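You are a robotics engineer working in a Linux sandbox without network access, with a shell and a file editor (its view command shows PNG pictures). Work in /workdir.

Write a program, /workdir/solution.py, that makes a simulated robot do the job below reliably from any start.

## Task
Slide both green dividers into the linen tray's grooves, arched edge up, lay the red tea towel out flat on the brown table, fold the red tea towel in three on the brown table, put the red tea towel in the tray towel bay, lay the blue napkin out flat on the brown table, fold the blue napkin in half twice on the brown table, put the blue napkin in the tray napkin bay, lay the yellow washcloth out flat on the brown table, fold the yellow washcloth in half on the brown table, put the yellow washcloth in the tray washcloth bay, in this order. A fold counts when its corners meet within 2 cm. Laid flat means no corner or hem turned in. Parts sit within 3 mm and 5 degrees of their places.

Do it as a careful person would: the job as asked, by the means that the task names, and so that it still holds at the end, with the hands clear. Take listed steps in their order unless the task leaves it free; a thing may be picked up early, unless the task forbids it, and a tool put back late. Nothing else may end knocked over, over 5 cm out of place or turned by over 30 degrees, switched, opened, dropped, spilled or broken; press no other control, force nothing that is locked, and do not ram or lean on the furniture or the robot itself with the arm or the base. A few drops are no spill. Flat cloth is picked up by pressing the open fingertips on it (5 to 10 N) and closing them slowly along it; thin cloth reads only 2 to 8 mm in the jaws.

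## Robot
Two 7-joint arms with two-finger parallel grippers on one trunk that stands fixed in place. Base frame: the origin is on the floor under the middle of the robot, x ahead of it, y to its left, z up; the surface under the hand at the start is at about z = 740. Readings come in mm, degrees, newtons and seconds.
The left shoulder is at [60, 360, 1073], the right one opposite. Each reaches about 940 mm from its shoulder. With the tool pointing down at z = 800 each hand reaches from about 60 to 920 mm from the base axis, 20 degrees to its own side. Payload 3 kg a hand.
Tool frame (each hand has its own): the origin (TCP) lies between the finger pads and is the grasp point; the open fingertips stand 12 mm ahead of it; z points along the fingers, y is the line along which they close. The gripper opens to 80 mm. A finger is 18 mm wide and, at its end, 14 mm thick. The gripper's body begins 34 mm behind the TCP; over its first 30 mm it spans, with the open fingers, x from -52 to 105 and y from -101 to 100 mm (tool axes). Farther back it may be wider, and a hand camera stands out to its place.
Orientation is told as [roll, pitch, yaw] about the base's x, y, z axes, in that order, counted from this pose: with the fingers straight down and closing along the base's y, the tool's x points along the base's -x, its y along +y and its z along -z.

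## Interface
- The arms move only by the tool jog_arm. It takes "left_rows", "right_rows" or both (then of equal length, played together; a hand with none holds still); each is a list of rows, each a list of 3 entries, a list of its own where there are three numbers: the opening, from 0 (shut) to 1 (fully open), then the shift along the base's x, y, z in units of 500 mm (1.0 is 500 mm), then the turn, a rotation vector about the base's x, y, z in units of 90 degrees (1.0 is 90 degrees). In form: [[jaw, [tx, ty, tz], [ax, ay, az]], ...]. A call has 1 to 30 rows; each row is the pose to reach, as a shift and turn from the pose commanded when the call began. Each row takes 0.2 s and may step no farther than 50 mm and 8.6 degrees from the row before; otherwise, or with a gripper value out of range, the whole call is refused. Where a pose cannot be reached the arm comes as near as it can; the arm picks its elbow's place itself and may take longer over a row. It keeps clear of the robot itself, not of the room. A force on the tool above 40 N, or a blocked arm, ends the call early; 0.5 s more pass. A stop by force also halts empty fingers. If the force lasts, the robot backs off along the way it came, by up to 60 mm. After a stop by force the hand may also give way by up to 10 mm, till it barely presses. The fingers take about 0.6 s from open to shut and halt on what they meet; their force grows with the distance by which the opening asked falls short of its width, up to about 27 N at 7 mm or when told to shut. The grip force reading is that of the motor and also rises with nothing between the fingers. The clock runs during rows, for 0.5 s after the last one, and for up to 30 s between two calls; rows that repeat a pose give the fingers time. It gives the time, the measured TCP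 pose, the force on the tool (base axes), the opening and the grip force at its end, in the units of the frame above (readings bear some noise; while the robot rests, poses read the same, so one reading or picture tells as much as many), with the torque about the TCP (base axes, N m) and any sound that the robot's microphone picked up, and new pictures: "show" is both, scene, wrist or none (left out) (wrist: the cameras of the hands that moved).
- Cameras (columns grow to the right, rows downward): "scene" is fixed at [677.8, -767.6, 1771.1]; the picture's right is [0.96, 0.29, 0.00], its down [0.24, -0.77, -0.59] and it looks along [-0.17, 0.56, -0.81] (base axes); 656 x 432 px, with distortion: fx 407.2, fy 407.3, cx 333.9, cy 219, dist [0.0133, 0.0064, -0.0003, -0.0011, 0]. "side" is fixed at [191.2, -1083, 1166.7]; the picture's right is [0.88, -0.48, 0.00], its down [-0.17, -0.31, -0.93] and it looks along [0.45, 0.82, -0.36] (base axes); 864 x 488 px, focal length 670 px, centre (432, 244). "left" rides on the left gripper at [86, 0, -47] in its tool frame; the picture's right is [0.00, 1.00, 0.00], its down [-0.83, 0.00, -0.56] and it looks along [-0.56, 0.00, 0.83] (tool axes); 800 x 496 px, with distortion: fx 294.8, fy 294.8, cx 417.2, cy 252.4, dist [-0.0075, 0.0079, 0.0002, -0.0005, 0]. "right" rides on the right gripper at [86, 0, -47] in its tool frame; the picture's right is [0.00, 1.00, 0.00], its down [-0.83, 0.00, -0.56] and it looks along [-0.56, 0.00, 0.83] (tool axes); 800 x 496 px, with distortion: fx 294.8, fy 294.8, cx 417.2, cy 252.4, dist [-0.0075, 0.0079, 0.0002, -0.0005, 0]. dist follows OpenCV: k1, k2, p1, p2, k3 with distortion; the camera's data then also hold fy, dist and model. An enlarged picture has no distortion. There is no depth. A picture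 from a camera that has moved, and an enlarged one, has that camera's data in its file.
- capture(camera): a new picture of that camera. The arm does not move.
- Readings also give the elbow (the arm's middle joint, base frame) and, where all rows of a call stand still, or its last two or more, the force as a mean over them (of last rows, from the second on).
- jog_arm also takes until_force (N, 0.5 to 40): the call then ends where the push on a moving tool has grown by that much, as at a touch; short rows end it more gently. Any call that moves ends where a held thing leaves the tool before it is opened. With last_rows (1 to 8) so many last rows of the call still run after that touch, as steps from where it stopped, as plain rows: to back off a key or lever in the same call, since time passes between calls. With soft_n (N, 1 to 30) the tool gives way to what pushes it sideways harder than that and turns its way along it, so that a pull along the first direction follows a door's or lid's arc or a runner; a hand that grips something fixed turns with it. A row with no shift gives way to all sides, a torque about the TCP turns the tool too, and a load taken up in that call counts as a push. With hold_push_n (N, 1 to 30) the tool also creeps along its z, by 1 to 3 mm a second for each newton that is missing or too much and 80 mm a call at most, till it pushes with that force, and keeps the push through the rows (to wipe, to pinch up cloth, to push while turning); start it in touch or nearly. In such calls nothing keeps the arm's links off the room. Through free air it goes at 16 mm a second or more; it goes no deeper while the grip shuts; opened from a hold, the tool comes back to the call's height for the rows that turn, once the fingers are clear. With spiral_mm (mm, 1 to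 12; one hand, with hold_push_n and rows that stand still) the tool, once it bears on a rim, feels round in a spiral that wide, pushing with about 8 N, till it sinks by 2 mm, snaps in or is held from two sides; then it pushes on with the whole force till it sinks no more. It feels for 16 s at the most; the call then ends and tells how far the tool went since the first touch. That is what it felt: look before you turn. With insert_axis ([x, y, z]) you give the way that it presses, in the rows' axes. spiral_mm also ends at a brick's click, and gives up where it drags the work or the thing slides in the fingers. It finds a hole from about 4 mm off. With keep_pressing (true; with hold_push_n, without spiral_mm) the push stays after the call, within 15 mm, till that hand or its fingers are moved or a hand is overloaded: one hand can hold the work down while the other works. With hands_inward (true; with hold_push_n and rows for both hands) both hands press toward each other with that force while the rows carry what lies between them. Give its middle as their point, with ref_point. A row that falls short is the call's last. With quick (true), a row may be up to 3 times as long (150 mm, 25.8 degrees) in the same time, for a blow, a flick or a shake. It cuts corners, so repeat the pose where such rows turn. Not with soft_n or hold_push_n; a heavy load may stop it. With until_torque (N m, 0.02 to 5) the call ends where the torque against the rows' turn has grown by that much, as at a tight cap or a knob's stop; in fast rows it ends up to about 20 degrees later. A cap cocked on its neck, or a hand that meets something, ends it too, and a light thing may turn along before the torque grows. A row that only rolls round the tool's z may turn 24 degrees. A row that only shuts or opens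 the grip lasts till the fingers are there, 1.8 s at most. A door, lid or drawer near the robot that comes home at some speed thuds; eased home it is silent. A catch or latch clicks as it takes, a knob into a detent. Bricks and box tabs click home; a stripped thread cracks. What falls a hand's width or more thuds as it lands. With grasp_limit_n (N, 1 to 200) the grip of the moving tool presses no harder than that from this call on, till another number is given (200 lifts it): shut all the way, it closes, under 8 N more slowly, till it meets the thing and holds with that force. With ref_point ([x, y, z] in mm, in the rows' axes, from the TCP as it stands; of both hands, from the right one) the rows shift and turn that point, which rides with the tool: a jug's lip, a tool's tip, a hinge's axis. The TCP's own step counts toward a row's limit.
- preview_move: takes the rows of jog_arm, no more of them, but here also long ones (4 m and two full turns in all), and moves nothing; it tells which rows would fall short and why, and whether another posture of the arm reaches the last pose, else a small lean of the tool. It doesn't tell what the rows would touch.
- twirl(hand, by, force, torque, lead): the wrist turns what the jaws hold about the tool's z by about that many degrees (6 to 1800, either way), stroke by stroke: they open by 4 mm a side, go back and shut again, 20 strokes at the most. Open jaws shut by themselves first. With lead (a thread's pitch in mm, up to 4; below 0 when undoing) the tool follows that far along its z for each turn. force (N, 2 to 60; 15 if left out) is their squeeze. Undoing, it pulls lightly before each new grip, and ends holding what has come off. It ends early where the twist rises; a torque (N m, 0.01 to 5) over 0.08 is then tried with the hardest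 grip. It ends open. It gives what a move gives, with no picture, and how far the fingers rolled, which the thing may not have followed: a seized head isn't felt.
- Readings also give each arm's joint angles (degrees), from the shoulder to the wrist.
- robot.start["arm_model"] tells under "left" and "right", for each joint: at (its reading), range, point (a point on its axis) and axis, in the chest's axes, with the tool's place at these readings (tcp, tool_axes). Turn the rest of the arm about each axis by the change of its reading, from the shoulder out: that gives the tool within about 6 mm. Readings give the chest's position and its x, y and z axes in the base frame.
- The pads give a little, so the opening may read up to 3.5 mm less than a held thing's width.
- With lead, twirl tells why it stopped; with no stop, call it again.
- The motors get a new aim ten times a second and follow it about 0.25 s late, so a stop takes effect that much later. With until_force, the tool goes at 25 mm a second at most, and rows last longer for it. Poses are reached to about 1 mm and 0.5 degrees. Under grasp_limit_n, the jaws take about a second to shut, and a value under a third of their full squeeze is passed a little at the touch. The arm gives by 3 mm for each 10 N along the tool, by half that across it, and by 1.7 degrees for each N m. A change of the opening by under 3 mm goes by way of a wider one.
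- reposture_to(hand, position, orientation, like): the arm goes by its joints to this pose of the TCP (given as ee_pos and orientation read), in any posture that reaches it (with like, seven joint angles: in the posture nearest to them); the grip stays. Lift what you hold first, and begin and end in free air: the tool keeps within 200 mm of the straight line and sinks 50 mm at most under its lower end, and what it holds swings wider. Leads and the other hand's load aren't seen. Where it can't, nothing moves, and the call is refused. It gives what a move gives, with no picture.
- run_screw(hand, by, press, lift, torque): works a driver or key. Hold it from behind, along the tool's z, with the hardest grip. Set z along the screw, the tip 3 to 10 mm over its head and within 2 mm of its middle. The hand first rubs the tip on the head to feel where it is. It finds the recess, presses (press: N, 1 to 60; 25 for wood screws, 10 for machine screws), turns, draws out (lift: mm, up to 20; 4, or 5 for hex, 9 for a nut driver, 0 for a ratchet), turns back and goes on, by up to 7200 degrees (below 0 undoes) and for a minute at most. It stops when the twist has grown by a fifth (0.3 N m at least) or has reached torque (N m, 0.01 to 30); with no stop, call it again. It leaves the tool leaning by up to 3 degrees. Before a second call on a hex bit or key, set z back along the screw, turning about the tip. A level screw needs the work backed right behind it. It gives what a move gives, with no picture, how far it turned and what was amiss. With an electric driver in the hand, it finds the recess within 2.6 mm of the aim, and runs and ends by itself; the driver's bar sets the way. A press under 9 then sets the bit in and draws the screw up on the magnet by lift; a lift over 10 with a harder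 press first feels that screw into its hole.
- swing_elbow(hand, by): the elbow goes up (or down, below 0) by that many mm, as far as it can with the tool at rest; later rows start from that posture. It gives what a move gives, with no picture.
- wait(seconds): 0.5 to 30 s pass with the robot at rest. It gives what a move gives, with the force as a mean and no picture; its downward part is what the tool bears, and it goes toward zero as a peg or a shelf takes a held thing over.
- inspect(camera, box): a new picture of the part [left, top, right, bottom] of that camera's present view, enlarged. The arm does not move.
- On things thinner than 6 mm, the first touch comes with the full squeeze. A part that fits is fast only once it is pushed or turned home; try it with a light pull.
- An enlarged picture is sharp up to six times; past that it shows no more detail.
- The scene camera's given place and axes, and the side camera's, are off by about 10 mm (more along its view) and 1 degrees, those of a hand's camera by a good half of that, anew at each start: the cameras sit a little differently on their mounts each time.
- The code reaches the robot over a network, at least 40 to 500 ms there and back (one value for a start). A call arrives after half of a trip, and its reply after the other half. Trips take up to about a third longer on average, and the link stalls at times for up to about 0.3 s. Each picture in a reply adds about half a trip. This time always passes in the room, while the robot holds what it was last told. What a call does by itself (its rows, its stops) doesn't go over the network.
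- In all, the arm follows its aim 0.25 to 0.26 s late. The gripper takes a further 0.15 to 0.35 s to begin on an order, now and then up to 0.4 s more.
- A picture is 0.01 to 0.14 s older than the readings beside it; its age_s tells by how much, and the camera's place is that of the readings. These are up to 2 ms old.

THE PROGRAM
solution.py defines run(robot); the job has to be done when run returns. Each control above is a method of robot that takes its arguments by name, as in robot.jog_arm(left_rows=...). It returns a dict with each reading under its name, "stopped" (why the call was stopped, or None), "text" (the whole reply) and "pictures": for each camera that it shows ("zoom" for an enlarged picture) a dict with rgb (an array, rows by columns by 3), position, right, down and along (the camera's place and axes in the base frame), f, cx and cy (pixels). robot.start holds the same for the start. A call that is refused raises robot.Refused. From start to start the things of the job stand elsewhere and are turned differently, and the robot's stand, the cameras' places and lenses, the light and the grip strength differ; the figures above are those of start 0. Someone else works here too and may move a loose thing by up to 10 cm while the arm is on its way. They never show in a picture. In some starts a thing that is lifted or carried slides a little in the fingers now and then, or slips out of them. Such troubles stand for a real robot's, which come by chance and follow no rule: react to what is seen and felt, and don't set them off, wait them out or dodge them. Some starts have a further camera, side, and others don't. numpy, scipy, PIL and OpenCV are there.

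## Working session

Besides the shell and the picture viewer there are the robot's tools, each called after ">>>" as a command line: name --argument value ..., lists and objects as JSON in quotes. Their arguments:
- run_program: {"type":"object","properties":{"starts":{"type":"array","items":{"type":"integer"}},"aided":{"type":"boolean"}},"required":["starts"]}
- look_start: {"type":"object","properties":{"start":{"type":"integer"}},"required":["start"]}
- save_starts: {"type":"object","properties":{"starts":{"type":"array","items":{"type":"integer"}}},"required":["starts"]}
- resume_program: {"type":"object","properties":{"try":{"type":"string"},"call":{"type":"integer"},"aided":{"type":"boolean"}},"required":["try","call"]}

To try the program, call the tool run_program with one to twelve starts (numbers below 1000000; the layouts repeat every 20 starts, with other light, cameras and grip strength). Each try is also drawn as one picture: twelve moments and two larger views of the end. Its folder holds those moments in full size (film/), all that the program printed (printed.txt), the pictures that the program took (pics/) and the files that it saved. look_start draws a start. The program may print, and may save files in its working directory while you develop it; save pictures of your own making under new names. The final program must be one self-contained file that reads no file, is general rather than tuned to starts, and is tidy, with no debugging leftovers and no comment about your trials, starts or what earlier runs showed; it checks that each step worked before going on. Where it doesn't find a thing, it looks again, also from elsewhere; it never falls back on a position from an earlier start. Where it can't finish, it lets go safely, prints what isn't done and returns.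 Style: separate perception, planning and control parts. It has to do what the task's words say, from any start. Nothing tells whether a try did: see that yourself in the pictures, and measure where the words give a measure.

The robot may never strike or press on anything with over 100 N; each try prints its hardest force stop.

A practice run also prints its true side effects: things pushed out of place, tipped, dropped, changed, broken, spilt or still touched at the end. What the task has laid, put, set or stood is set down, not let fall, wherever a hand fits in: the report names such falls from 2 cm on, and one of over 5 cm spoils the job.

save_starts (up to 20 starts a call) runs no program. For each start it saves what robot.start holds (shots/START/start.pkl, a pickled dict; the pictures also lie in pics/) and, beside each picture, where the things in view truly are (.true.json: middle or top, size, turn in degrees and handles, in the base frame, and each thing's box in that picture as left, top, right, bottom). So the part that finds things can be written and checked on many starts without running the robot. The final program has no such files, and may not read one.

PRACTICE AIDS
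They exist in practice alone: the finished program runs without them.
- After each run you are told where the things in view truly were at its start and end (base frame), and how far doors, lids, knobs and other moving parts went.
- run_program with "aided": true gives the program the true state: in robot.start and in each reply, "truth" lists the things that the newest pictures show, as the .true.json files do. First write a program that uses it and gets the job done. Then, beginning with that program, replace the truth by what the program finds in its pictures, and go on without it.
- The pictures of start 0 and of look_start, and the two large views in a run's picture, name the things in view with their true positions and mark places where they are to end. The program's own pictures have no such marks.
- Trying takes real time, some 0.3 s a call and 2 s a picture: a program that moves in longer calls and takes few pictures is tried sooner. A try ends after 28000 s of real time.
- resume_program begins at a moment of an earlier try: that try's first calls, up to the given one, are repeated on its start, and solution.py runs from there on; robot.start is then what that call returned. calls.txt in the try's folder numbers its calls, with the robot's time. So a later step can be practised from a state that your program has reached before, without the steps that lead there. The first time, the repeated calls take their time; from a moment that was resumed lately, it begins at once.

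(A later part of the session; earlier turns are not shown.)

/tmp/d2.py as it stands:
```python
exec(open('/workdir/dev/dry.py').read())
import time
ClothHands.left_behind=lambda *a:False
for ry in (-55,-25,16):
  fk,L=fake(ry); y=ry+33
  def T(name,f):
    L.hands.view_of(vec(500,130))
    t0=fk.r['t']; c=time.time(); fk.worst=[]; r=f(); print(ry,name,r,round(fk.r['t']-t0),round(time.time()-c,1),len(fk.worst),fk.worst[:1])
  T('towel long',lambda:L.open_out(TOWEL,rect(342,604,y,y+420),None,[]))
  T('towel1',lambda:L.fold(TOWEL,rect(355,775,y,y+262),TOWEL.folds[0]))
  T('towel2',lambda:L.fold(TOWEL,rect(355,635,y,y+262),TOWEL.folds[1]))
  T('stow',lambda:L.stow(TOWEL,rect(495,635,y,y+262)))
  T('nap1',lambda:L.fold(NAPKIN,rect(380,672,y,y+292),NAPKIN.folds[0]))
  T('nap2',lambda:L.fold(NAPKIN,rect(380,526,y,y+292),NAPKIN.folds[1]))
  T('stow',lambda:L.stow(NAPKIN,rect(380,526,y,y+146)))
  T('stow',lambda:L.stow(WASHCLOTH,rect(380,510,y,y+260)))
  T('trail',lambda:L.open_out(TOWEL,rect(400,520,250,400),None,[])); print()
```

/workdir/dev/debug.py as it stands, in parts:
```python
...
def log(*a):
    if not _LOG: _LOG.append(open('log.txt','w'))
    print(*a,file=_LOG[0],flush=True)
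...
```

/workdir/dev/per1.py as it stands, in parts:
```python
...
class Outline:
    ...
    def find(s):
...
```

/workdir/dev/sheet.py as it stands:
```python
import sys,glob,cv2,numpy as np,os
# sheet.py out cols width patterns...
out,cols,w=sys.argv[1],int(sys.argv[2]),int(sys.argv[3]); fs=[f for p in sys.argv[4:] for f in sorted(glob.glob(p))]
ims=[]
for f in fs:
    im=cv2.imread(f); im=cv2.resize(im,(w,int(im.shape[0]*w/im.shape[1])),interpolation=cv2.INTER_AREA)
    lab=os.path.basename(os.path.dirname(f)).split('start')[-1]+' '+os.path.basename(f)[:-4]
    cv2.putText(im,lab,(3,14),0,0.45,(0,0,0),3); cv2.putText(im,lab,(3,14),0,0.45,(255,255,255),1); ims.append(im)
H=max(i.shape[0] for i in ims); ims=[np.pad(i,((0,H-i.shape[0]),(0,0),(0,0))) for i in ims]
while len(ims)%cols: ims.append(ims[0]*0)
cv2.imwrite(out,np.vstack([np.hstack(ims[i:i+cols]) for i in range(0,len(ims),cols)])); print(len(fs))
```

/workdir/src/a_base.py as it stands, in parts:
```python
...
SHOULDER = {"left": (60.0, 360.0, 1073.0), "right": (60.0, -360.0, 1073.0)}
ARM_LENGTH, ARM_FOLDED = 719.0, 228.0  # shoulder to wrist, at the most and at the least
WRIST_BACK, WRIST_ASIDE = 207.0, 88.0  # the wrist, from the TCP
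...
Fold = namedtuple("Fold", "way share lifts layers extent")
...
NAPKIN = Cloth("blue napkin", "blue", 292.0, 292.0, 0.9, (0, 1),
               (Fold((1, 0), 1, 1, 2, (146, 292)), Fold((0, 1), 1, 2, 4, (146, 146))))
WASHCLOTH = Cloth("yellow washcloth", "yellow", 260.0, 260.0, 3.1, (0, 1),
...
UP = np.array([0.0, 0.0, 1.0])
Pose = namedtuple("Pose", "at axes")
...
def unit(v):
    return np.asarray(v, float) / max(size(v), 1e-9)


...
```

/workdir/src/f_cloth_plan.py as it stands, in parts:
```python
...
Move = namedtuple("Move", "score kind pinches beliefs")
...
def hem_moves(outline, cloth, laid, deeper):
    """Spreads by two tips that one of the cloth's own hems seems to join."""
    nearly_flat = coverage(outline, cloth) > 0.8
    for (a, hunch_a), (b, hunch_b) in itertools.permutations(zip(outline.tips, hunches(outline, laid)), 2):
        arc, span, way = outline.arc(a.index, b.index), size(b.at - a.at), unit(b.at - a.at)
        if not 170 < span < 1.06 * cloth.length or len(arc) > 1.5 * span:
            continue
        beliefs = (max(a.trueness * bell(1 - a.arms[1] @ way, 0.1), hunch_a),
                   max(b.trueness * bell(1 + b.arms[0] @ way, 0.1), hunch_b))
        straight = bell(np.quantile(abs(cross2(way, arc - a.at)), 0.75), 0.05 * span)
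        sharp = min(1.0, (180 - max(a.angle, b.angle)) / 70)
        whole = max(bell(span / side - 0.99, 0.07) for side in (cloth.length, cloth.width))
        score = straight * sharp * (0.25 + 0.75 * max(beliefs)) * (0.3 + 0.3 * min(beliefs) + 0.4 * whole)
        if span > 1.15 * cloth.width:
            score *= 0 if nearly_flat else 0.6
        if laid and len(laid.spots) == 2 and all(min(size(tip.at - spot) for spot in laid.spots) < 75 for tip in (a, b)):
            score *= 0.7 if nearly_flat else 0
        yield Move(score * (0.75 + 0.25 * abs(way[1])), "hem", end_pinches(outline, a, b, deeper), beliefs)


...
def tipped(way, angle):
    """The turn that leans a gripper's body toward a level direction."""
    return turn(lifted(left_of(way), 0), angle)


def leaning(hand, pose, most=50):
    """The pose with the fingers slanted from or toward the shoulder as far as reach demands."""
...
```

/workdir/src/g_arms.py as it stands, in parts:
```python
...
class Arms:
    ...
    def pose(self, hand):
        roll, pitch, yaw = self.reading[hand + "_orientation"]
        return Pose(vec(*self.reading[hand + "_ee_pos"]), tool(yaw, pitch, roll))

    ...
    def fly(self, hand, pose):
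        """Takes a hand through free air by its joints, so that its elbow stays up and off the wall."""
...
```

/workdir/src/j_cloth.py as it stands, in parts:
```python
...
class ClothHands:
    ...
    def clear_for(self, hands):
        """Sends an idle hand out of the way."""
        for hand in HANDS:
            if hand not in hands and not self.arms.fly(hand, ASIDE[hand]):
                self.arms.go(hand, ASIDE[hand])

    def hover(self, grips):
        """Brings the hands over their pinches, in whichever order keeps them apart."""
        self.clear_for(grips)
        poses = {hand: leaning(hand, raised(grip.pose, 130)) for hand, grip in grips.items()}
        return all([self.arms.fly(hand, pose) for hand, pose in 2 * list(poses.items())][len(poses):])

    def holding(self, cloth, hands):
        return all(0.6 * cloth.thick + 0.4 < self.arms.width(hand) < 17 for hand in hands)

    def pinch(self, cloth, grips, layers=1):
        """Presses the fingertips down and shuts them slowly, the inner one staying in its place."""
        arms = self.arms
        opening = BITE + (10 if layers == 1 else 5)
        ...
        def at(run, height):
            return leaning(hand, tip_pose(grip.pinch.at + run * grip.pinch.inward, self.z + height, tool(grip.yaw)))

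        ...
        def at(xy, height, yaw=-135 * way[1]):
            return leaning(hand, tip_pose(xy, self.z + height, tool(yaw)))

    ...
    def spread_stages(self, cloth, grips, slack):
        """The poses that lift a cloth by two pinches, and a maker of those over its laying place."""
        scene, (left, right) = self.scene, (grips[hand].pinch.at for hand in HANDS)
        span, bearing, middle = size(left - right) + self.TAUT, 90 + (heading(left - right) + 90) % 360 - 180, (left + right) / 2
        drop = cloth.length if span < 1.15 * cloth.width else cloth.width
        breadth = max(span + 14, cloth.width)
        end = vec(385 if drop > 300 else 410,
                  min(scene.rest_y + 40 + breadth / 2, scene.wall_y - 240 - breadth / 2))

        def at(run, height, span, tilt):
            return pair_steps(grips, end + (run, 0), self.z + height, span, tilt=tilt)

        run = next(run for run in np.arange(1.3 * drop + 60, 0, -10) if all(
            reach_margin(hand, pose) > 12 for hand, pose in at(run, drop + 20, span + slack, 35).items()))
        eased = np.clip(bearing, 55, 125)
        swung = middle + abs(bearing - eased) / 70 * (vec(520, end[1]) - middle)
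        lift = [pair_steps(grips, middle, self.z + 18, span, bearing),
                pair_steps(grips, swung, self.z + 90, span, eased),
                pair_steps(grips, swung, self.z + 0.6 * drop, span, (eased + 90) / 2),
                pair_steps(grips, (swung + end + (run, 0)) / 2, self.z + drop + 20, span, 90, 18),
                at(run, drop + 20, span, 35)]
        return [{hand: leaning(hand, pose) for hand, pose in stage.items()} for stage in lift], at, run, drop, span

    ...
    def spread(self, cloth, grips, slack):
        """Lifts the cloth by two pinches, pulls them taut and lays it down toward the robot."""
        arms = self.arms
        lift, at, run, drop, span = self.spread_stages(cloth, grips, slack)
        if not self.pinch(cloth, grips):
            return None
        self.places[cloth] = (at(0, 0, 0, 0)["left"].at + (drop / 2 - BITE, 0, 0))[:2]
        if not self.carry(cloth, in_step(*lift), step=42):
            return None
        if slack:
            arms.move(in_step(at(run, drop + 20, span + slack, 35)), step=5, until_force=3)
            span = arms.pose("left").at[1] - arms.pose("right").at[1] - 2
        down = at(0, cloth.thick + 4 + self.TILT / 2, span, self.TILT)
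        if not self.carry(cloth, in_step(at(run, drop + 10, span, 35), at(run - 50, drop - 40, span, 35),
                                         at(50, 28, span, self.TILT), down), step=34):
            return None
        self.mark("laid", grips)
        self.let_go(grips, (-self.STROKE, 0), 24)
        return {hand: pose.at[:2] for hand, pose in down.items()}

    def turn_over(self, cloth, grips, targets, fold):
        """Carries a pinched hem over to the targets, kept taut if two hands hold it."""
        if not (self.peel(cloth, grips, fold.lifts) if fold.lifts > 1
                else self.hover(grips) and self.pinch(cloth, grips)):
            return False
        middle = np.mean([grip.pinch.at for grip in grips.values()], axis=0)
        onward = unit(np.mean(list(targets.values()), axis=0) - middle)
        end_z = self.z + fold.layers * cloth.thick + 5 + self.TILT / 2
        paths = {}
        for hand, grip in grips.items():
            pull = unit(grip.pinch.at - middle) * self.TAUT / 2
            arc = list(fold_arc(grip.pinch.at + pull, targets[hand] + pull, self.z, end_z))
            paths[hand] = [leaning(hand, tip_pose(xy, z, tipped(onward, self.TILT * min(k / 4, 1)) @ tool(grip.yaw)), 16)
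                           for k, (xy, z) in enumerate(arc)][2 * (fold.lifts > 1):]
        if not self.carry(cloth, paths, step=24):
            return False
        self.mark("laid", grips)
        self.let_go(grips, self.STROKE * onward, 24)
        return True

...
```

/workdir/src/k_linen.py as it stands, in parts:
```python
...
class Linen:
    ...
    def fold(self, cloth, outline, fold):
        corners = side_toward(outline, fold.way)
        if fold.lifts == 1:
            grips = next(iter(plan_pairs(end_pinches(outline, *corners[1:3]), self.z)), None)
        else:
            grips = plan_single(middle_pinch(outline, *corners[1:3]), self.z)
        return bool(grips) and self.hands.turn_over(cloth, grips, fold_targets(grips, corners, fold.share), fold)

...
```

```bash
cd /workdir && grep -A0 "^\[5[2-9]\]" runs/012_start2/log.txt | sed -E 's/F\[[^]]*\] //g' | cut -c1-330; echo; sed -n '/^NOTE 0/,/^NOTE 1/p' runs/012_start1/log.txt | sed -E 's/F\[[^]]*\] //g; s/hand posi orie like//' | cut -c1-260 | head -9; echo; sed -n '/^NOTE 0/,/^NOTE 1/p' runs/012_start2/log.txt | sed -E 's/F\[[^]]*\] //g; s/hand posi orie like//' | cut -c1-260 | head -12;  echo; sed -n '/^NOTE 0/,/^NOTE 1/p' runs/012_start0/log.txt | sed -E 's/F\[[^]]*\] //g; s/hand posi orie like//' | cut -c1-260 | head -8; grep -i "fall short" runs/012_start0/calls.txt | cut -c1-400
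```

```text
[52] preview_move can_move<can_spread
--
[53] pinch<spread t=141.1  l:[335.7,210.9,833.1][-0.1,-0.1,-50.1] w40.0 J[28,-5,1,171,1,13,-22] E[110,335,1396] r:[508.4,3.6,833.5][0.0,-0.1,129.9] w39.7 J[38,26,1,121,-1,33,-90] E[228,-227,1321]
--
[54] carry<spread t=146.1  l:[801.5,338.7,1130.8][35.1,-0.1,-90.0] w40.0 J[18,18,-17,100,8,28,-93] E[232,332,1349] r:[803.4,64.9,1130.5][-35.0,0.3,90.2] w39.7 J[38,47,-10,51,-14,54,-52] E[296,-196,1229]
[55] carry<spread t=151.0  l:[432.6,338.5,839.9][25.0,0.4,-89.8] w40.0 J[57,14,-58,171,-25,-26,-62] E[184,294,1368] r:[404.4,61.9,839.4][-25.0,0.0,89.7] w39.7 J[75,22,-25,134,-46,15,8] E[141,-182,1337]
[56] let_go<spread t=152.2  l:[432.6,338.5,839.9][25.0,0.4,-89.8] w24.0 J[57,14,-58,171,-25,-26,-62] E[184,294,1368] r:[404.5,61.9,838.9][-25.0,0.0,89.7] w24.2 J[75,22,-25,134,-46,15,8] E[142,-188,1339]
[57] let_go<spread t=154.4  l:[387.4,340.3,864.0][3.0,1.4,-90.2] w24.0 J[59,-21,-68,167,-51,27,-51] E[83,471,1382] r:[359.4,60.6,864.7][-25.0,0.0,89.7] w24.2 J[80,15,-25,139,-48,20,12] E[120,-216,1358]
[58] let_go<spread t=155.7 STOP in row 3 (left hand): the arm was blocked (forearm on something outside); the commanded pose l:[386.9,338.8,931.7][5.9,1.7,-90.4] w24.0 J[48,-40,-54,168,-51,44,-51] E[0,529,1347] r:[360.1,60.2,934.7][-25.0,-0.2,89.9] w24.2 J[79,4,-22,140,-43,29,4] E[108,-270,1382]
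--
[59] fly<clear_for t=157.4 hand posi orie like STOP (left hand): the arm was blocked (forearm on something outside); the commanded pose is now t l:[386.5,338.4,932.7][5.9,1.8,-90.3] w24.0 J[48,-40,-54,168,-51,44,-51] E[-2,530,1348] r:[438.4,-70.1,973.8][-18.4,2.7,78.6] w24.2 J[58,-7,-18,145,-31,37,-14] E[102,-343,1398]

NOTE 0 trail 22
[12] fly<view_of t=33.0   l:[581.2,129.7,1232.3][-0.1,23.9,0.1] w33.9 J[18,21,3,64,8,117,24] E[240,297,1338] r:[400.1,-380.0,1050.3][-0.1,-0.1,60.0] w79.9 J[-2,-37,-1,156,0,60,-63] E[-61,-356,1374]
[13] view_of<EXP t=34.4  l:[581.5,130.0,1231.7][0.2,24.0,-0.3] w79.7 J[18,21,3,64,8,118,23] E[242,297,1336]
[14] fly<hover t=37.7   l:[354.2,38.7,952.3][0.0,0.1,-0.2] w79.7 J[45,-8,3,148,1,41,47] E[82,331,1397] r:[400.2,-379.8,1050.3][-0.1,-0.1,60.0] w79.9 J[-2,-37,-1,156,0,60,-63] E[-61,-356,1374]
   REFUSED reposture_to it found no way there; nothing moved
NOTE nofly right [591.5  39.  952.3]
   REFUSED reposture_to it found no way there; nothing moved
NOTE nofly right [591.5  39.  952.3]
[15] fly<hover t=43.2   l:[591.2,39.1,952.7][-0.2,0.2,-179.7] w79.7 J[29,20,2,110,-1,50,-148] E[218,269,1344] r:[400.2,-379.9,1050.3][-0.1,-0.1,60.0] w79.9 J[-2,-37,-1,156,0,60,-63] E[-61,-356,1374]

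NOTE 0 trail 22
[12] fly<view_of t=33.3   l:[581.4,129.7,1232.5][0.2,23.9,0.2] w34.1 J[18,21,4,64,8,117,24] E[239,295,1339] r:[400.1,-379.9,1050.2][-0.1,-0.1,60.2] w80.1 J[-2,-37,-1,156,-1,60,-63] E[-63,-356,1373]
[13] view_of<EXP t=34.8  l:[580.9,130.2,1231.7][-0.2,23.8,0.0] w79.9 J[18,21,4,64,8,117,24] E[240,299,1340]
[14] fly<hover t=38.3   l:[354.3,80.1,952.3][-0.1,0.0,0.0] w79.9 J[42,-13,2,153,1,40,43] E[62,356,1398] r:[400.0,-379.8,1050.2][-0.1,-0.1,60.2] w80.1 J[-2,-37,-1,156,-1,60,-63] E[-63,-356,1373]
[15] fly<hover t=41.2   l:[354.3,80.1,952.2][0.0,0.1,0.0] w79.9 J[42,-13,2,153,1,40,43] E[63,352,1402] r:[591.4,80.4,952.0][0.3,0.0,-180.0] w80.1 J[38,32,2,91,-2,57,-139] E[243,-212,1296]
[16] preview_move can_move<can_spread
NOTE can_move True
[17] pinch<spread t=43.3  l:[354.9,60.5,832.6][0.0,0.1,0.0] w40.0 J[42,8,3,152,-1,20,46] E[152,270,1373] r:[591.7,59.5,832.2][-0.3,-0.2,179.9] w40.2 J[35,40,3,97,-3,43,-140] E[277,-202,1264]
   PINCH spread True None
[18] carry<spread t=48.3  l:[744.0,309.2,1260.6][34.9,-0.1,-90.2] w40.0 J[29,4,-26,99,-1,43,-85] E[162,343,1379] r:[742.7,63.6,1262.3][-35.1,0.3,90.1] w40.2 J[46,36,-19,51,-8,65,-55] E[253,-198,1281]
[19] carry<spread t=53.1  l:[425.6,298.3,838.9][25.2,0.1,-89.7] w40.0 J[-12,6,14,151,-141,3,52] E[176,364,1379] r:[381.3,65.6,839.3][-25.0,-0.1,90.0] w40.2 J[80,21,-27,136,-46,15,10] E[130,-188,1339]
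[20] let_go<spread t=54.4  l:[427.3,298.5,838.8][25.2,0.1,-89.7] w23.8 J[-12,6,13,151,-141,3,51] E[175,364,1376] r:[381.3,65.6,839.5][-24.9,-0.1,90.0] w24.0 J[80,21,-27,136,-46,15,10] E[130,-188,1339]

NOTE 0 trail 23
[12] fly<view_of t=33.5   l:[581.3,129.7,1231.9][0.1,24.0,0.0] w34.0 J[18,21,3,64,8,118,24] E[240,295,1336] r:[400.2,-380.2,1050.0][-0.1,0.1,59.8] w80.0 J[-2,-36,-1,156,-1,60,-62] E[-66,-356,1376]
[13] view_of<EXP t=35.1  l:[581.7,131.1,1231.8][0.1,24.1,0.0] w79.8 J[18,21,3,64,8,118,23] E[241,298,1338]
[14] fly<hover t=40.9   l:[591.3,367.1,953.0][0.1,-0.1,-180.0] w79.8 J[-6,6,5,129,-1,44,-180] E[177,364,1376] r:[400.2,-380.1,1050.0][-0.1,0.1,59.8] w80.0 J[-2,-36,-1,156,-1,60,-62] E[-66,-356,1376]
[15] fly<hover t=45.8   l:[591.7,367.1,952.5][0.1,-0.2,-179.9] w79.8 J[-6,6,5,129,-1,44,-180] E[178,363,1378] r:[354.6,366.9,952.2][0.0,0.0,0.1] w80.0 J[68,54,0,52,0,73,68] E[171,-76,1189]
[16] preview_move can_move<can_spread
NOTE can_move False
   REFUSED reposture_to it found no way there; nothing moved
```

```bash
cd /workdir && cat > dev/ed.py <<'E'
def sub(f,a,b):
    f='/workdir/'+f; s=open(f).read(); assert s.count(a)==1,(f,s.count(a),a); open(f,'w').write(s.replace(a,b))
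def between(f,a,b,new):
    f='/workdir/'+f; s=open(f).read(); assert s.count(a)==1,(f,s.count(a),a); i=s.index(a); j=s.index(b,i) if b else len(s); open(f,'w').write(s[:i]+new+s[j:])
E
PYTHONPATH=dev python3 - <<'E'
from ed import *
sub('src/a_base.py','719.0, 228.0','719.0, 235.0')
sub('src/a_base.py','(Fold((1, 0), 1, 1, 2, (146, 292))','(Fold((-1, 0), 1, 1, 2, (146, 292))')
between('src/j_cloth.py','    def hover(','    def holding(','''    def hover(self, grips):
        """Brings the hands over their pinches, a little apart and the farther one first."""
        middle = np.mean([grip.pose.at for grip in grips.values()], axis=0)
        poses = {hand: leaning(hand, Pose(grip.pose.at + 45 * unit(grip.pose.at - middle) + 130 * UP, grip.pose.axes))
                 for hand, grip in sorted(grips.items(), key=lambda item: -item[1].pose.at[0])}
        for busy in (grips, ()):
            self.clear_for(busy)
            if all(self.arms.fly(hand, pose) for hand, pose in poses.items()):
                return True
        return False

''')
sub('src/j_cloth.py','min(scene.rest_y + 40 + breadth / 2','min(scene.rest_y + (36 if drop > 300 else 48) + breadth / 2')
sub('src/j_cloth.py','down = at(0, cloth.thick + 4 + self.TILT / 2, span, self.TILT)','down = at(0, cloth.thick + 4, span, 0)')
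sub('src/j_cloth.py','at(50, 28, span, self.TILT), down)','at(50, 28, span, 0), down)')
sub('src/j_cloth.py','        end_z = self.z + fold.layers * cloth.thick + 5 + self.TILT / 2\n','        tilt = self.TILT * (cloth.thick < 2)\n        end_z = self.z + fold.layers * cloth.thick + 5 + tilt / 2\n')
sub('src/j_cloth.py','tipped(onward, self.TILT * min(k / 4, 1))','tipped(onward, tilt * min(k / 4, 1))')
sub('src/f_cloth_plan.py','''        yield Move(score * (0.75 + 0.25 * abs(way[1])), "hem"''','''        handy = 1 - abs(way[0]) * (0.2 + np.clip(a.at[1] - 150, 0, 200) / 800)
        yield Move(score * handy, "hem"''')
E
sed -i 's/rect(380,526,y,y+292)/rect(526,672,y+15,y+307)/; s/rect(380,526,y,y+146)/rect(526,672,y+15,y+161)/; s/rect(380,510,y,y+260)/rect(380,510,y+15,y+275)/' /tmp/d2.py; dev/build.sh && python3 /tmp/d2.py | grep -v "True [0-9]* [0-9.]* 0 \[\]$" | grep -v "^$" | cut -c1-150; dev/build.sh dev/x5.py
```

```text
-55 towel long Laid(kind='hem', spots=array([[385. , 234.5],
       [385. , -10.5]]), beliefs=[0.9965328558735133, 0.9965335826644635]) 26 0.6 0 []
-55 trail Laid(kind='trail', spots=array([[435. , 337.5]]), beliefs=[0.9965335826644636]) 26 0.3 0 []
-25 towel long Laid(kind='hem', spots=array([[385. , 264.5],
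       [385. ,  19.5]]), beliefs=[0.9965328558735133, 0.9965335826644635]) 26 0.6 0 []
-25 trail Laid(kind='trail', spots=array([[435. , 337.5]]), beliefs=[0.9965335826644636]) 26 0.3 0 []
16 towel long Laid(kind='hem', spots=array([[385. , 305.5],
       [385. ,  60.5]]), beliefs=[0.9965328558735133, 0.9965335826644635]) 26 0.9 0 []
16 trail Laid(kind='trail', spots=array([[435. , 337.5]]), beliefs=[0.9965335826644636]) 26 0.4 0 []
```

>>> run_program --starts '[0,1,2,3,4,5,6,7,8,9,10,11]' --aided true

```text
start 0: the program ran to its end; ended at 920 s after 344 calls; force stops 0; side effects: none; picture: runs/013_start0/film.png
truly, at the start (base frame, mm): tray divider middle [779.0, -143.0, 771.0], turned 1.0 degrees; tray divider middle [827.0, -142.0, 771.0], turned 1.0 degrees; red tea towel middle [449.0, 341.0, 761.0]; brown table top [655.0, -60.0, 740.0], turned 90.0 degrees; tray towel bay top [434.0, -480.0, 748.0], turned 90.0 degrees; blue napkin middle [675.0, 374.0, 756.0]; tray napkin bay top [625.0, -480.0, 748.0], turned 90.0 degrees; yellow washcloth middle [716.0, 123.0, 758.0]; tray washcloth bay top [817.0, -480.0, 748.0], turned 90.0 degrees; slotted rest middle [803.0, -142.0, 750.0], turned -89.0 degrees; linen tray middle [625.0, -480.0, 762.0], turned 0.0 degrees
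truly, at the end (base frame, mm): tray divider middle [724.0, -481.0, 774.0], turned 0.0 degrees; tray divider middle [527.0, -481.0, 774.0], turned 0.0 degrees; red tea towel middle [420.0, -477.0, 761.0]; brown table top [655.0, -60.0, 740.0], turned 90.0 degrees; tray towel bay top [434.0, -480.0, 748.0], turned 90.0 degrees; blue napkin middle [526.0, 147.0, 742.0]; tray napkin bay top [625.0, -480.0, 748.0], turned 90.0 degrees; yellow washcloth middle [432.0, 481.0, 759.0]; tray washcloth bay top [817.0, -480.0, 748.0], turned 90.0 degrees

start 1: the program ran to its end; ended at 907 s after 372 calls; force stops 0; side effects: none; picture: runs/013_start1/film.png
truly, at the start (base frame, mm): tray divider middle [652.0, -155.0, 771.0], turned 9.0 degrees; tray divider middle [699.0, -147.0, 771.0], turned 9.0 degrees; red tea towel middle [449.0, 341.0, 761.0]; brown table top [655.0, -60.0, 740.0], turned 90.0 degrees; tray towel bay top [434.0, -480.0, 748.0], turned 90.0 degrees; blue napkin middle [675.0, 374.0, 756.0]; tray napkin bay top [625.0, -480.0, 748.0], turned 90.0 degrees; yellow washcloth middle [716.0, 123.0, 758.0]; tray washcloth bay top [817.0, -480.0, 748.0], turned 90.0 degrees; slotted rest middle [675.0, -151.0, 750.0], turned -81.0 degrees; linen tray middle [625.0, -480.0, 762.0], turned 0.0 degrees
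truly, at the end (base frame, mm): tray divider middle [724.0, -481.0, 774.0], turned 0.0 degrees; tray divider middle [527.0, -481.0, 774.0], turned 0.0 degrees; red tea towel middle [578.0, 82.0, 745.0]; brown table top [655.0, -60.0, 740.0], turned 90.0 degrees; tray towel bay top [434.0, -480.0, 748.0], turned 90.0 degrees; blue napkin middle [609.0, -474.0, 763.0]; tray napkin bay top [625.0, -480.0, 748.0], turned 90.0 degrees; yellow washcloth middle [713.0, 467.0, 758.0]; tray washcloth bay top [817.0, -480.0, 748.0], turned 90.0 degrees; slotted rest middle [676.0, -151.0, 750.0], turned -81.0 degrees

start 2: the program ran to its end; ended at 920 s after 361 calls; force stops 0; side effects: none; picture: runs/013_start2/film.png
truly, at the start (base frame, mm): tray divider middle [682.0, -152.0, 771.0], turned 24.0 degrees; tray divider middle [726.0, -133.0, 771.0], turned 24.0 degrees; red tea towel middle [449.0, 341.0, 761.0]; brown table top [655.0, -60.0, 740.0], turned 90.0 degrees; tray towel bay top [434.0, -480.0, 748.0], turned 90.0 degrees; blue napkin middle [675.0, 374.0, 756.0]; tray napkin bay top [625.0, -480.0, 748.0], turned 90.0 degrees; yellow washcloth middle [716.0, 123.0, 758.0]; tray washcloth bay top [817.0, -480.0, 748.0], turned 90.0 degrees; slotted rest middle [704.0, -142.0, 750.0], turned -66.0 degrees; linen tray middle [625.0, -480.0, 762.0], turned 0.0 degrees
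truly, at the end (base frame, mm): tray divider middle [724.0, -482.0, 774.0], turned 0.0 degrees; tray divider middle [528.0, -481.0, 774.0], turned 0.0 degrees; red tea towel middle [423.0, -474.0, 764.0]; brown table top [655.0, -60.0, 740.0], turned 90.0 degrees; tray towel bay top [434.0, -481.0, 748.0], turned 90.0 degrees; blue napkin middle [525.0, 152.0, 742.0]; tray napkin bay top [626.0, -481.0, 748.0], turned 90.0 degrees; yellow washcloth middle [461.0, 469.0, 764.0]; tray washcloth bay top [817.0, -482.0, 748.0], turned 90.0 degrees; slotted rest middle [703.0, -143.0, 750.0], turned -66.0 degrees

start 3: the program ran to its end; ended at 911 s after 340 calls; force stops 0; side effects: none; picture: runs/013_start3/film.png
truly, at the start (base frame, mm): tray divider middle [644.0, -118.0, 771.0], turned 0.0 degrees; tray divider middle [692.0, -118.0, 771.0], turned 0.0 degrees; red tea towel middle [449.0, 340.0, 761.0]; brown table top [655.0, -60.0, 740.0], turned 90.0 degrees; tray towel bay top [434.0, -480.0, 748.0], turned 90.0 degrees; blue napkin middle [675.0, 374.0, 756.0]; tray napkin bay top [625.0, -480.0, 748.0], turned 90.0 degrees; yellow washcloth middle [716.0, 122.0, 758.0]; tray washcloth bay top [817.0, -480.0, 748.0], turned 90.0 degrees; slotted rest middle [668.0, -118.0, 750.0], turned -90.0 degrees; linen tray middle [625.0, -480.0, 762.0], turned 0.0 degrees
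truly, at the end (base frame, mm): tray divider middle [724.0, -481.0, 774.0], turned 0.0 degrees; tray divider middle [528.0, -480.0, 774.0], turned 0.0 degrees; red tea towel middle [555.0, 143.0, 742.0]; brown table top [655.0, -60.0, 740.0], turned 90.0 degrees; tray towel bay top [434.0, -480.0, 748.0], turned 90.0 degrees; blue napkin middle [464.0, -120.0, 751.0]; tray napkin bay top [625.0, -480.0, 748.0], turned 90.0 degrees; yellow washcloth middle [444.0, 484.0, 759.0]; tray washcloth bay top [817.0, -480.0, 748.0], turned 90.0 degrees; slotted rest middle [669.0, -118.0, 750.0], turned -90.0 degrees

start 4: the program ran to its end; ended at 803 s after 278 calls; force stops 1, the hardest at 40 N; side effects: none; picture: runs/013_start4/film.png
truly, at the start (base frame, mm): tray divider middle [728.0, -74.0, 771.0], turned -1.0 degrees; tray divider middle [776.0, -75.0, 771.0], turned -1.0 degrees; red tea towel middle [399.0, 390.0, 761.0]; brown table top [605.0, -10.0, 740.0], turned 90.0 degrees; tray towel bay top [384.0, -430.0, 748.0], turned 90.0 degrees; blue napkin middle [625.0, 424.0, 756.0]; tray napkin bay top [575.0, -430.0, 748.0], turned 90.0 degrees; yellow washcloth middle [666.0, 172.0, 758.0]; tray washcloth bay top [767.0, -430.0, 748.0], turned 90.0 degrees; linen tray middle [575.0, -430.0, 762.0], turned 0.0 degrees; slotted rest middle [752.0, -75.0, 750.0], turned -91.0 degrees
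truly, at the end (base frame, mm): tray divider middle [673.0, -431.0, 774.0], turned 0.0 degrees; tray divider middle [477.0, -431.0, 774.0], turned 0.0 degrees; red tea towel middle [400.0, -180.0, 759.0]; brown table top [605.0, -10.0, 740.0], turned 90.0 degrees; tray towel bay top [383.0, -430.0, 748.0], turned 90.0 degrees; blue napkin middle [659.0, 565.0, 757.0]; tray napkin bay top [575.0, -430.0, 748.0], turned 90.0 degrees; yellow washcloth middle [371.0, 533.0, 758.0]; tray washcloth bay top [766.0, -430.0, 748.0], turned 90.0 degrees; linen tray middle [575.0, -430.0, 762.0], turned 0.0 degrees; slotted rest middle [752.0, -75.0, 750.0], turned -91.0 degrees

start 5: the program ran to its end; ended at 928 s after 366 calls; force stops 0; side effects: none; picture: runs/013_start5/film.png
truly, at the start (base frame, mm): tray divider middle [786.0, -131.0, 771.0], turned 2.0 degrees; tray divider middle [834.0, -129.0, 771.0], turned 2.0 degrees; red tea towel middle [449.0, 340.0, 761.0]; brown table top [655.0, -60.0, 740.0], turned 90.0 degrees; tray towel bay top [434.0, -480.0, 748.0], turned 90.0 degrees; blue napkin middle [675.0, 374.0, 756.0]; tray napkin bay top [625.0, -480.0, 748.0], turned 90.0 degrees; yellow washcloth middle [716.0, 122.0, 758.0]; tray washcloth bay top [817.0, -480.0, 748.0], turned 90.0 degrees; linen tray middle [625.0, -480.0, 762.0], turned 0.0 degrees; slotted rest middle [810.0, -130.0, 750.0], turned -88.0 degrees
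truly, at the end (base frame, mm): tray divider middle [724.0, -480.0, 774.0], turned 0.0 degrees; tray divider middle [528.0, -479.0, 774.0], turned 0.0 degrees; red tea towel middle [580.0, 130.0, 742.0]; brown table top [655.0, -60.0, 740.0], turned 90.0 degrees; tray towel bay top [434.0, -480.0, 748.0], turned 90.0 degrees; blue napkin middle [623.0, -454.0, 761.0]; tray napkin bay top [625.0, -480.0, 748.0], turned 90.0 degrees; yellow washcloth middle [726.0, 497.0, 760.0]; tray washcloth bay top [817.0, -480.0, 748.0], turned 90.0 degrees

start 6: the program ran to its end; ended at 921 s after 338 calls; force stops 0; side effects: none; picture: runs/013_start6/film.png
truly, at the start (base frame, mm): tray divider middle [775.0, -142.0, 771.0], turned 16.0 degrees; tray divider middle [821.0, -129.0, 771.0], turned 16.0 degrees; red tea towel middle [449.0, 341.0, 761.0]; brown table top [655.0, -60.0, 740.0], turned 90.0 degrees; tray towel bay top [434.0, -480.0, 748.0], turned 90.0 degrees; blue napkin middle [675.0, 374.0, 756.0]; tray napkin bay top [625.0, -480.0, 748.0], turned 90.0 degrees; yellow washcloth middle [716.0, 123.0, 758.0]; tray washcloth bay top [817.0, -480.0, 748.0], turned 90.0 degrees; slotted rest middle [798.0, -136.0, 750.0], turned -74.0 degrees; linen tray middle [625.0, -480.0, 762.0], turned 0.0 degrees
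truly, at the end (base frame, mm): tray divider middle [724.0, -479.0, 774.0], turned 0.0 degrees; tray divider middle [528.0, -480.0, 774.0], turned 0.0 degrees; red tea towel middle [377.0, -176.0, 763.0]; brown table top [655.0, -60.0, 740.0], turned 90.0 degrees; tray towel bay top [434.0, -480.0, 748.0], turned 90.0 degrees; blue napkin middle [530.0, 155.0, 742.0]; tray napkin bay top [625.0, -480.0, 748.0], turned 90.0 degrees; yellow washcloth middle [431.0, 485.0, 760.0]; tray washcloth bay top [817.0, -480.0, 748.0], turned 90.0 degrees

start 7: the program ran to its end; ended at 935 s after 357 calls; force stops 0; side effects: none; picture: runs/013_start7/film.png
truly, at the start (base frame, mm): tray divider middle [790.0, -138.0, 771.0], turned 7.0 degrees; tray divider middle [838.0, -132.0, 771.0], turned 7.0 degrees; red tea towel middle [449.0, 341.0, 761.0]; brown table top [655.0, -60.0, 740.0], turned 90.0 degrees; tray towel bay top [434.0, -480.0, 748.0], turned 90.0 degrees; blue napkin middle [675.0, 374.0, 756.0]; tray napkin bay top [625.0, -480.0, 748.0], turned 90.0 degrees; yellow washcloth middle [716.0, 123.0, 758.0]; tray washcloth bay top [817.0, -480.0, 748.0], turned 90.0 degrees; linen tray middle [625.0, -480.0, 762.0], turned 0.0 degrees; slotted rest middle [814.0, -135.0, 750.0], turned -83.0 degrees
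truly, at the end (base frame, mm): tray divider middle [724.0, -480.0, 774.0], turned 0.0 degrees; tray divider middle [527.0, -480.0, 774.0], turned 0.0 degrees; red tea towel middle [563.0, 129.0, 742.0]; brown table top [655.0, -60.0, 740.0], turned 90.0 degrees; tray towel bay top [434.0, -480.0, 748.0], turned 90.0 degrees; blue napkin middle [599.0, -486.0, 766.0]; tray napkin bay top [625.0, -480.0, 748.0], turned 90.0 degrees; yellow washcloth middle [730.0, 492.0, 759.0]; tray washcloth bay top [817.0, -480.0, 748.0], turned 90.0 degrees

start 8: the program ran to its end; ended at 926 s after 370 calls; force stops 0; side effects: none; picture: runs/013_start8/film.png
truly, at the start (base frame, mm): tray divider middle [615.0, -160.0, 771.0], turned 20.0 degrees; tray divider middle [661.0, -144.0, 771.0], turned 20.0 degrees; red tea towel middle [449.0, 340.0, 761.0]; brown table top [655.0, -60.0, 740.0], turned 90.0 degrees; tray towel bay top [434.0, -480.0, 748.0], turned 90.0 degrees; blue napkin middle [675.0, 374.0, 756.0]; tray napkin bay top [625.0, -480.0, 748.0], turned 90.0 degrees; yellow washcloth middle [716.0, 122.0, 758.0]; tray washcloth bay top [817.0, -480.0, 748.0], turned 90.0 degrees; slotted rest middle [638.0, -152.0, 750.0], turned -70.0 degrees; linen tray middle [625.0, -480.0, 762.0], turned 0.0 degrees
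truly, at the end (base frame, mm): tray divider middle [724.0, -480.0, 774.0], turned 0.0 degrees; tray divider middle [528.0, -481.0, 774.0], turned 0.0 degrees; red tea towel middle [426.0, -476.0, 761.0]; brown table top [655.0, -60.0, 740.0], turned 90.0 degrees; tray towel bay top [434.0, -480.0, 748.0], turned 90.0 degrees; blue napkin middle [527.0, 139.0, 742.0]; tray napkin bay top [625.0, -480.0, 748.0], turned 90.0 degrees; yellow washcloth middle [461.0, 485.0, 762.0]; tray washcloth bay top [817.0, -480.0, 748.0], turned 90.0 degrees; slotted rest middle [636.0, -152.0, 750.0], turned -70.0 degrees

start 9: the program ran to its end; ended at 926 s after 339 calls; force stops 1, the hardest at 40 N; side effects: none; picture: runs/013_start9/film.png
truly, at the start (base frame, mm): tray divider middle [700.0, -126.0, 771.0], turned -20.0 degrees; tray divider middle [745.0, -143.0, 771.0], turned -20.0 degrees; red tea towel middle [449.0, 341.0, 761.0]; brown table top [655.0, -60.0, 740.0], turned 90.0 degrees; tray towel bay top [434.0, -480.0, 748.0], turned 90.0 degrees; blue napkin middle [675.0, 374.0, 756.0]; tray napkin bay top [625.0, -480.0, 748.0], turned 90.0 degrees; yellow washcloth middle [716.0, 123.0, 758.0]; tray washcloth bay top [817.0, -480.0, 748.0], turned 90.0 degrees; slotted rest middle [722.0, -135.0, 750.0], turned -110.0 degrees
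truly, at the end (base frame, mm): tray divider middle [723.0, -481.0, 774.0], turned 0.0 degrees; tray divider middle [527.0, -481.0, 774.0], turned 0.0 degrees; red tea towel middle [384.0, 121.0, 745.0]; brown table top [655.0, -60.0, 740.0], turned 90.0 degrees; tray towel bay top [434.0, -480.0, 748.0], turned 90.0 degrees; blue napkin middle [406.0, -156.0, 756.0]; tray napkin bay top [625.0, -480.0, 748.0], turned 90.0 degrees; yellow washcloth middle [719.0, 495.0, 758.0]; tray washcloth bay top [817.0, -480.0, 748.0], turned 90.0 degrees; linen tray middle [625.0, -480.0, 762.0], turned 0.0 degrees

start 10: the program ran to its end; ended at 902 s after 360 calls; force stops 0; side effects: none; picture: runs/013_start10/film.png
truly, at the start (base frame, mm): tray divider middle [765.0, -152.0, 771.0], turned -9.0 degrees; tray divider middle [812.0, -159.0, 771.0], turned -9.0 degrees; red tea towel middle [449.0, 340.0, 761.0]; brown table top [655.0, -60.0, 740.0], turned 90.0 degrees; tray towel bay top [434.0, -480.0, 748.0], turned 90.0 degrees; blue napkin middle [675.0, 374.0, 756.0]; tray napkin bay top [625.0, -480.0, 748.0], turned 90.0 degrees; yellow washcloth middle [716.0, 122.0, 758.0]; tray washcloth bay top [817.0, -480.0, 748.0], turned 90.0 degrees; linen tray middle [625.0, -480.0, 762.0], turned 0.0 degrees; slotted rest middle [789.0, -156.0, 750.0], turned -99.0 degrees
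truly, at the end (base frame, mm): tray divider middle [723.0, -481.0, 774.0], turned 0.0 degrees; tray divider middle [526.0, -481.0, 774.0], turned 0.0 degrees; red tea towel middle [572.0, 91.0, 741.0]; brown table top [655.0, -60.0, 740.0], turned 90.0 degrees; tray towel bay top [434.0, -480.0, 748.0], turned 90.0 degrees; blue napkin middle [719.0, 526.0, 759.0]; tray napkin bay top [625.0, -480.0, 748.0], turned 90.0 degrees; yellow washcloth middle [813.0, -494.0, 756.0]; tray washcloth bay top [817.0, -480.0, 748.0], turned 90.0 degrees

start 11: the program ran to its end; ended at 924 s after 360 calls; force stops 0; side effects: none; picture: runs/013_start11/film.png
truly, at the start (base frame, mm): tray divider middle [762.0, -142.0, 771.0], turned 16.0 degrees; tray divider middle [808.0, -129.0, 771.0], turned 16.0 degrees; red tea towel middle [449.0, 341.0, 761.0]; brown table top [655.0, -60.0, 740.0], turned 90.0 degrees; tray towel bay top [434.0, -480.0, 748.0], turned 90.0 degrees; blue napkin middle [675.0, 374.0, 756.0]; tray napkin bay top [625.0, -480.0, 748.0], turned 90.0 degrees; yellow washcloth middle [716.0, 123.0, 758.0]; tray washcloth bay top [817.0, -480.0, 748.0], turned 90.0 degrees; slotted rest middle [785.0, -136.0, 750.0], turned -74.0 degrees; linen tray middle [625.0, -480.0, 762.0], turned 0.0 degrees
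truly, at the end (base frame, mm): tray divider middle [724.0, -479.0, 774.0], turned 0.0 degrees; tray divider middle [528.0, -481.0, 774.0], turned 0.0 degrees; red tea towel middle [437.0, 458.0, 762.0]; brown table top [655.0, -60.0, 740.0], turned 90.0 degrees; tray towel bay top [434.0, -480.0, 748.0], turned 90.0 degrees; blue napkin middle [446.0, 153.0, 746.0]; tray napkin bay top [625.0, -480.0, 748.0], turned 90.0 degrees; yellow washcloth middle [534.0, 336.0, 749.0]; tray washcloth bay top [817.0, -480.0, 748.0], turned 90.0 degrees
```

```bash
cd /workdir; cat > dev/ev.py <<'E'
import sys,re
r=sys.argv[1]
for s in sys.argv[2:]:
    out=[];t=0; txt=open(f'/workdir/runs/{r}_start{s}/log.txt').read()
    for l in txt[txt.find('\nscene'):].split('\n'):
        l=l.strip()
        if l.startswith('LOOK'):
            m=re.match(r'LOOK (\w)\w+ area (\S+)',l); out.append(f'{m[1]}{float(m[2])*100:.0f}')
        elif l.startswith('PINCH'):
            w=l.split(); out.append({'turn_over':'F','spread':'S','trail':'T','shift':'sh','peel':'P'}.get(w[1],w[1])+('X'+''.join(w[3:]) if w[2]=='False' else ''))
        elif 'out of reach' in l: out.append('REACH'+l.split()[0])
        elif 'REFUSED' in l: out.append('ref')
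        elif 'STOP' in l and 'changed by' not in l: out.append('!'+l.split()[0]+('force' if 'limit' in l else '' if 'left the' in l else 'block' if 'blocked' in l else '?'))
        elif l.startswith('NOTE') and not re.match(r'NOTE [st] ',l): out.append('{'+l[5:]+'}')
        elif 'Unfinished:' in l or 'Error' in l: out.append('<'+l[-40:].replace('Unfinished: ','')+'>')
        m=re.search(r' t=([\d.]+)',l)
        if m: t=m[1]
    print(s+':',' '.join(out),'t='+t)
E
python3 dev/ev.py 013 0 1 2 3 4 5 6 7 8 9 10 11; grep -h "^scene" runs/013_start*/log.txt | head -3;  grep -B1 "^scene" runs/013_start*/log.txt | grep -o " t=[0-9]*" | tr '\n' ' '
```

```text
0: b39 ![75] sh r20 TX[0.7] r19 T y41 sh r33 S r51 S r57 T r49 SX[1.9,0.1] r49 S r51 S r93 ref S r93 S r92 S r91 {FLAT} F r62 {253 252 263 265 14,38,22} F r31 {254 132 267 135 14,0,30} ![275] P {behind False 2.9} b23 T b46 ref S b57 S <time> t=920.2
1: r20 sh b38 TX[0.3] b38 T y41 sh b55 S b74 S b99 ![142] S b101 SX[0.0,1.8] b99 S b96 {FLAT} F b48 {304 136 295 125 25,0,22} P {behind False 3.1} b26 {151 147 151 151 0,45,30} P {behind True 10.0} b29 P {behind False 2.0} r20 T r39 S ![264] r62 SX[0.0,9.4] r62 S r95 S r92 S r92 S ![333] r93 {FLAT} F r62 {252 263 266 265 14,0,30} F <time> t=907.0
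2: b38 sh r19 T y40 sh r42 ref S r76 S r95 S r94 S r95 S r95 {FLAT} r95 {252 408 248 404} F r64 {250 278 264 270 0,45,30} F r33 {262 137 259 134 14,45,30} ![225] ![226] P {behind True 1.8} r33 P {behind True 3.0} r33 ![257] P {behind False 2.0} b16 T b18 TX[0.0] b19 T b28 T b55 S b76 S <time> t=920.3
3: r20 shX[1.1] r21 shX[0.1] r21 shX[0.9] b39 T r21 sh y41 sh b48 SX[1.3,0.0] b47 S b49 ![160] S b26 T b37 T b45 ref S b46 T b45 TX[0.2] b44 S b71 ![251] S b95 S b99 S <enough> b100 sh r36 T r60 S r57 S <time> t=911.3
4: b38 sh r19 TX[0.0] r19 T y41 sh r39 S r56 SX[0.0,1.7] r56 S r88 SX[7.3,0.0] r87 S r87 S r90 S r88 S r90 S r84 S r90 S <enough> r90 sh t=802.4
5: r19 sh ![71] b38 T y41 sh b41 S b67 S b98 S b99 {FLAT} F b51 {304 142 280 145 14,0,30} P {behind True 1.5} b49 {298 141 269 145} P {behind False 1.7} b32 {152 143 197 152 0,45,30} P {behind True 2.3} b33 P {behind True 2.7} b32 P {behind False 2.5} r32 T r40 SX[2.2,0.2] r38 T r46 ref S r76 S r94 S r91 S r95 S r96 S <time> t=927.8
6: b39 sh r19 T y42 sh r38 S r54 T r52 SX[0.0,2.4] r49 TX[0.0] r49 T r38 S r57 S ![174] r56 ![187] SX[1.9,0.1] r54 T r44 S ![214] r46 T r54 S <enough> r94 sh b20 T b44 T b36 S b59 S b98 S b99 S <time> t=921.2
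7: r20 shX[0.7] r21 sh b37 T y40 sh b51 S b70 S b98 S b100 S b96 S b96 S b96 S b98 {FLAT} F b50 {300 129 297 130 14,0,30} ![223] P ![225] b50 {295 131 294 127} P {behind False 1.5} b31 {146 133 181 177 0,45,30} P {behind False 1.8} r22 T r38 T r32 S r70 S r94 S r95 S <time> t=934.7
8: b37 sh r19 T y40 sh r43 S r59 S r95 S r92 S r94 S r94 S r91 {FLAT} ![192] F r57 {245 259 252 235 14,38,22} F r30 {265 135 251 122 14,0,30} ![217] P {behind False 3.2} b19 T b45 T b37 S b63 S b96 S b98 S b99 S b99 S b99 S <time> t=925.6
9: r20 sh b38 T y41 sh b48 S b22 T b37 T b38 S b62 ref ![160]force S b78 S b99 S ![192] b92 S b97 S b97 S b100 S b100 S <enough> b98 sh r19 T r42 SX[0.1,1.3] r42 TX[0.0] r42 SX[0.1,2.2] r41 T <time> t=925.5
10: r20 sh b39 sh y41 TX[1.6] y43 T y56 S ![117] y58 ref S y89 ![146] S y102 ![161] SX[0.0,2.3] y100 {FLAT} ![173] F ![175] y103 {256 268 257 269} F y55 {253 141 265 135 14,0,30} P {behind False 3.4} r21 T r34 ref S ![243] r48 S r96 S r35 ref ref TX[0.1] r35 ref ref S r54 T r50 S r57 ![344] S <time> t=902.0
11: b38 sh r19 sh y41 TX[1.2] y43 T y54 S y61 ![125] S y105 {FLAT} ![140] FX[6.9,2.1] y98 {260 251 254 253} F y59 {258 153 266 144 25,45,30} ![164] P {behind True 3.1} y60 ![180] P {behind True 3.8} y60 P {behind True 3.2} y58 b21 T b36 T b39 S b52 S b66 T b44 S b58 T b33 T b27 SX[6.2,0.6] b26 T b27 T b60 S <enough> t=923.9
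scene 740.3636046808858 297.0 633.0 -50.28624642705316
scene 740.8191859924699 298.0 629.0 -56.430432417934796
scene 740.5643471236239 297.0 634.0 -61.02523251787268
```

```bash
cd /workdir && cat > dev/pick.py <<'E'
# pick.py run colour mincov maxcov [starts]: look pictures in order
import sys,re,glob
r,col,lo,hi=sys.argv[1],sys.argv[2],float(sys.argv[3]),float(sys.argv[4])
for s in sys.argv[5:] or range(12):
    n=0
    for l in open(f'/workdir/runs/{r}_start{s}/log.txt'):
        m=re.match(r'\[(\d+)\]',l)
        if m: n=int(m[1])
        m=re.match(r'   LOOK (\w)\w+ area (\S+)',l)
        if m and m[1] in col and lo<=float(m[2])<=hi: print(f'/workdir/runs/{r}_start{s}/o{n:03d}{m[1]}.jpg')
E
python3 dev/sheet.py v/a.png 6 320 $(python3 dev/pick.py 013 r 0.8 2 | head -36)
```

```text
35
```

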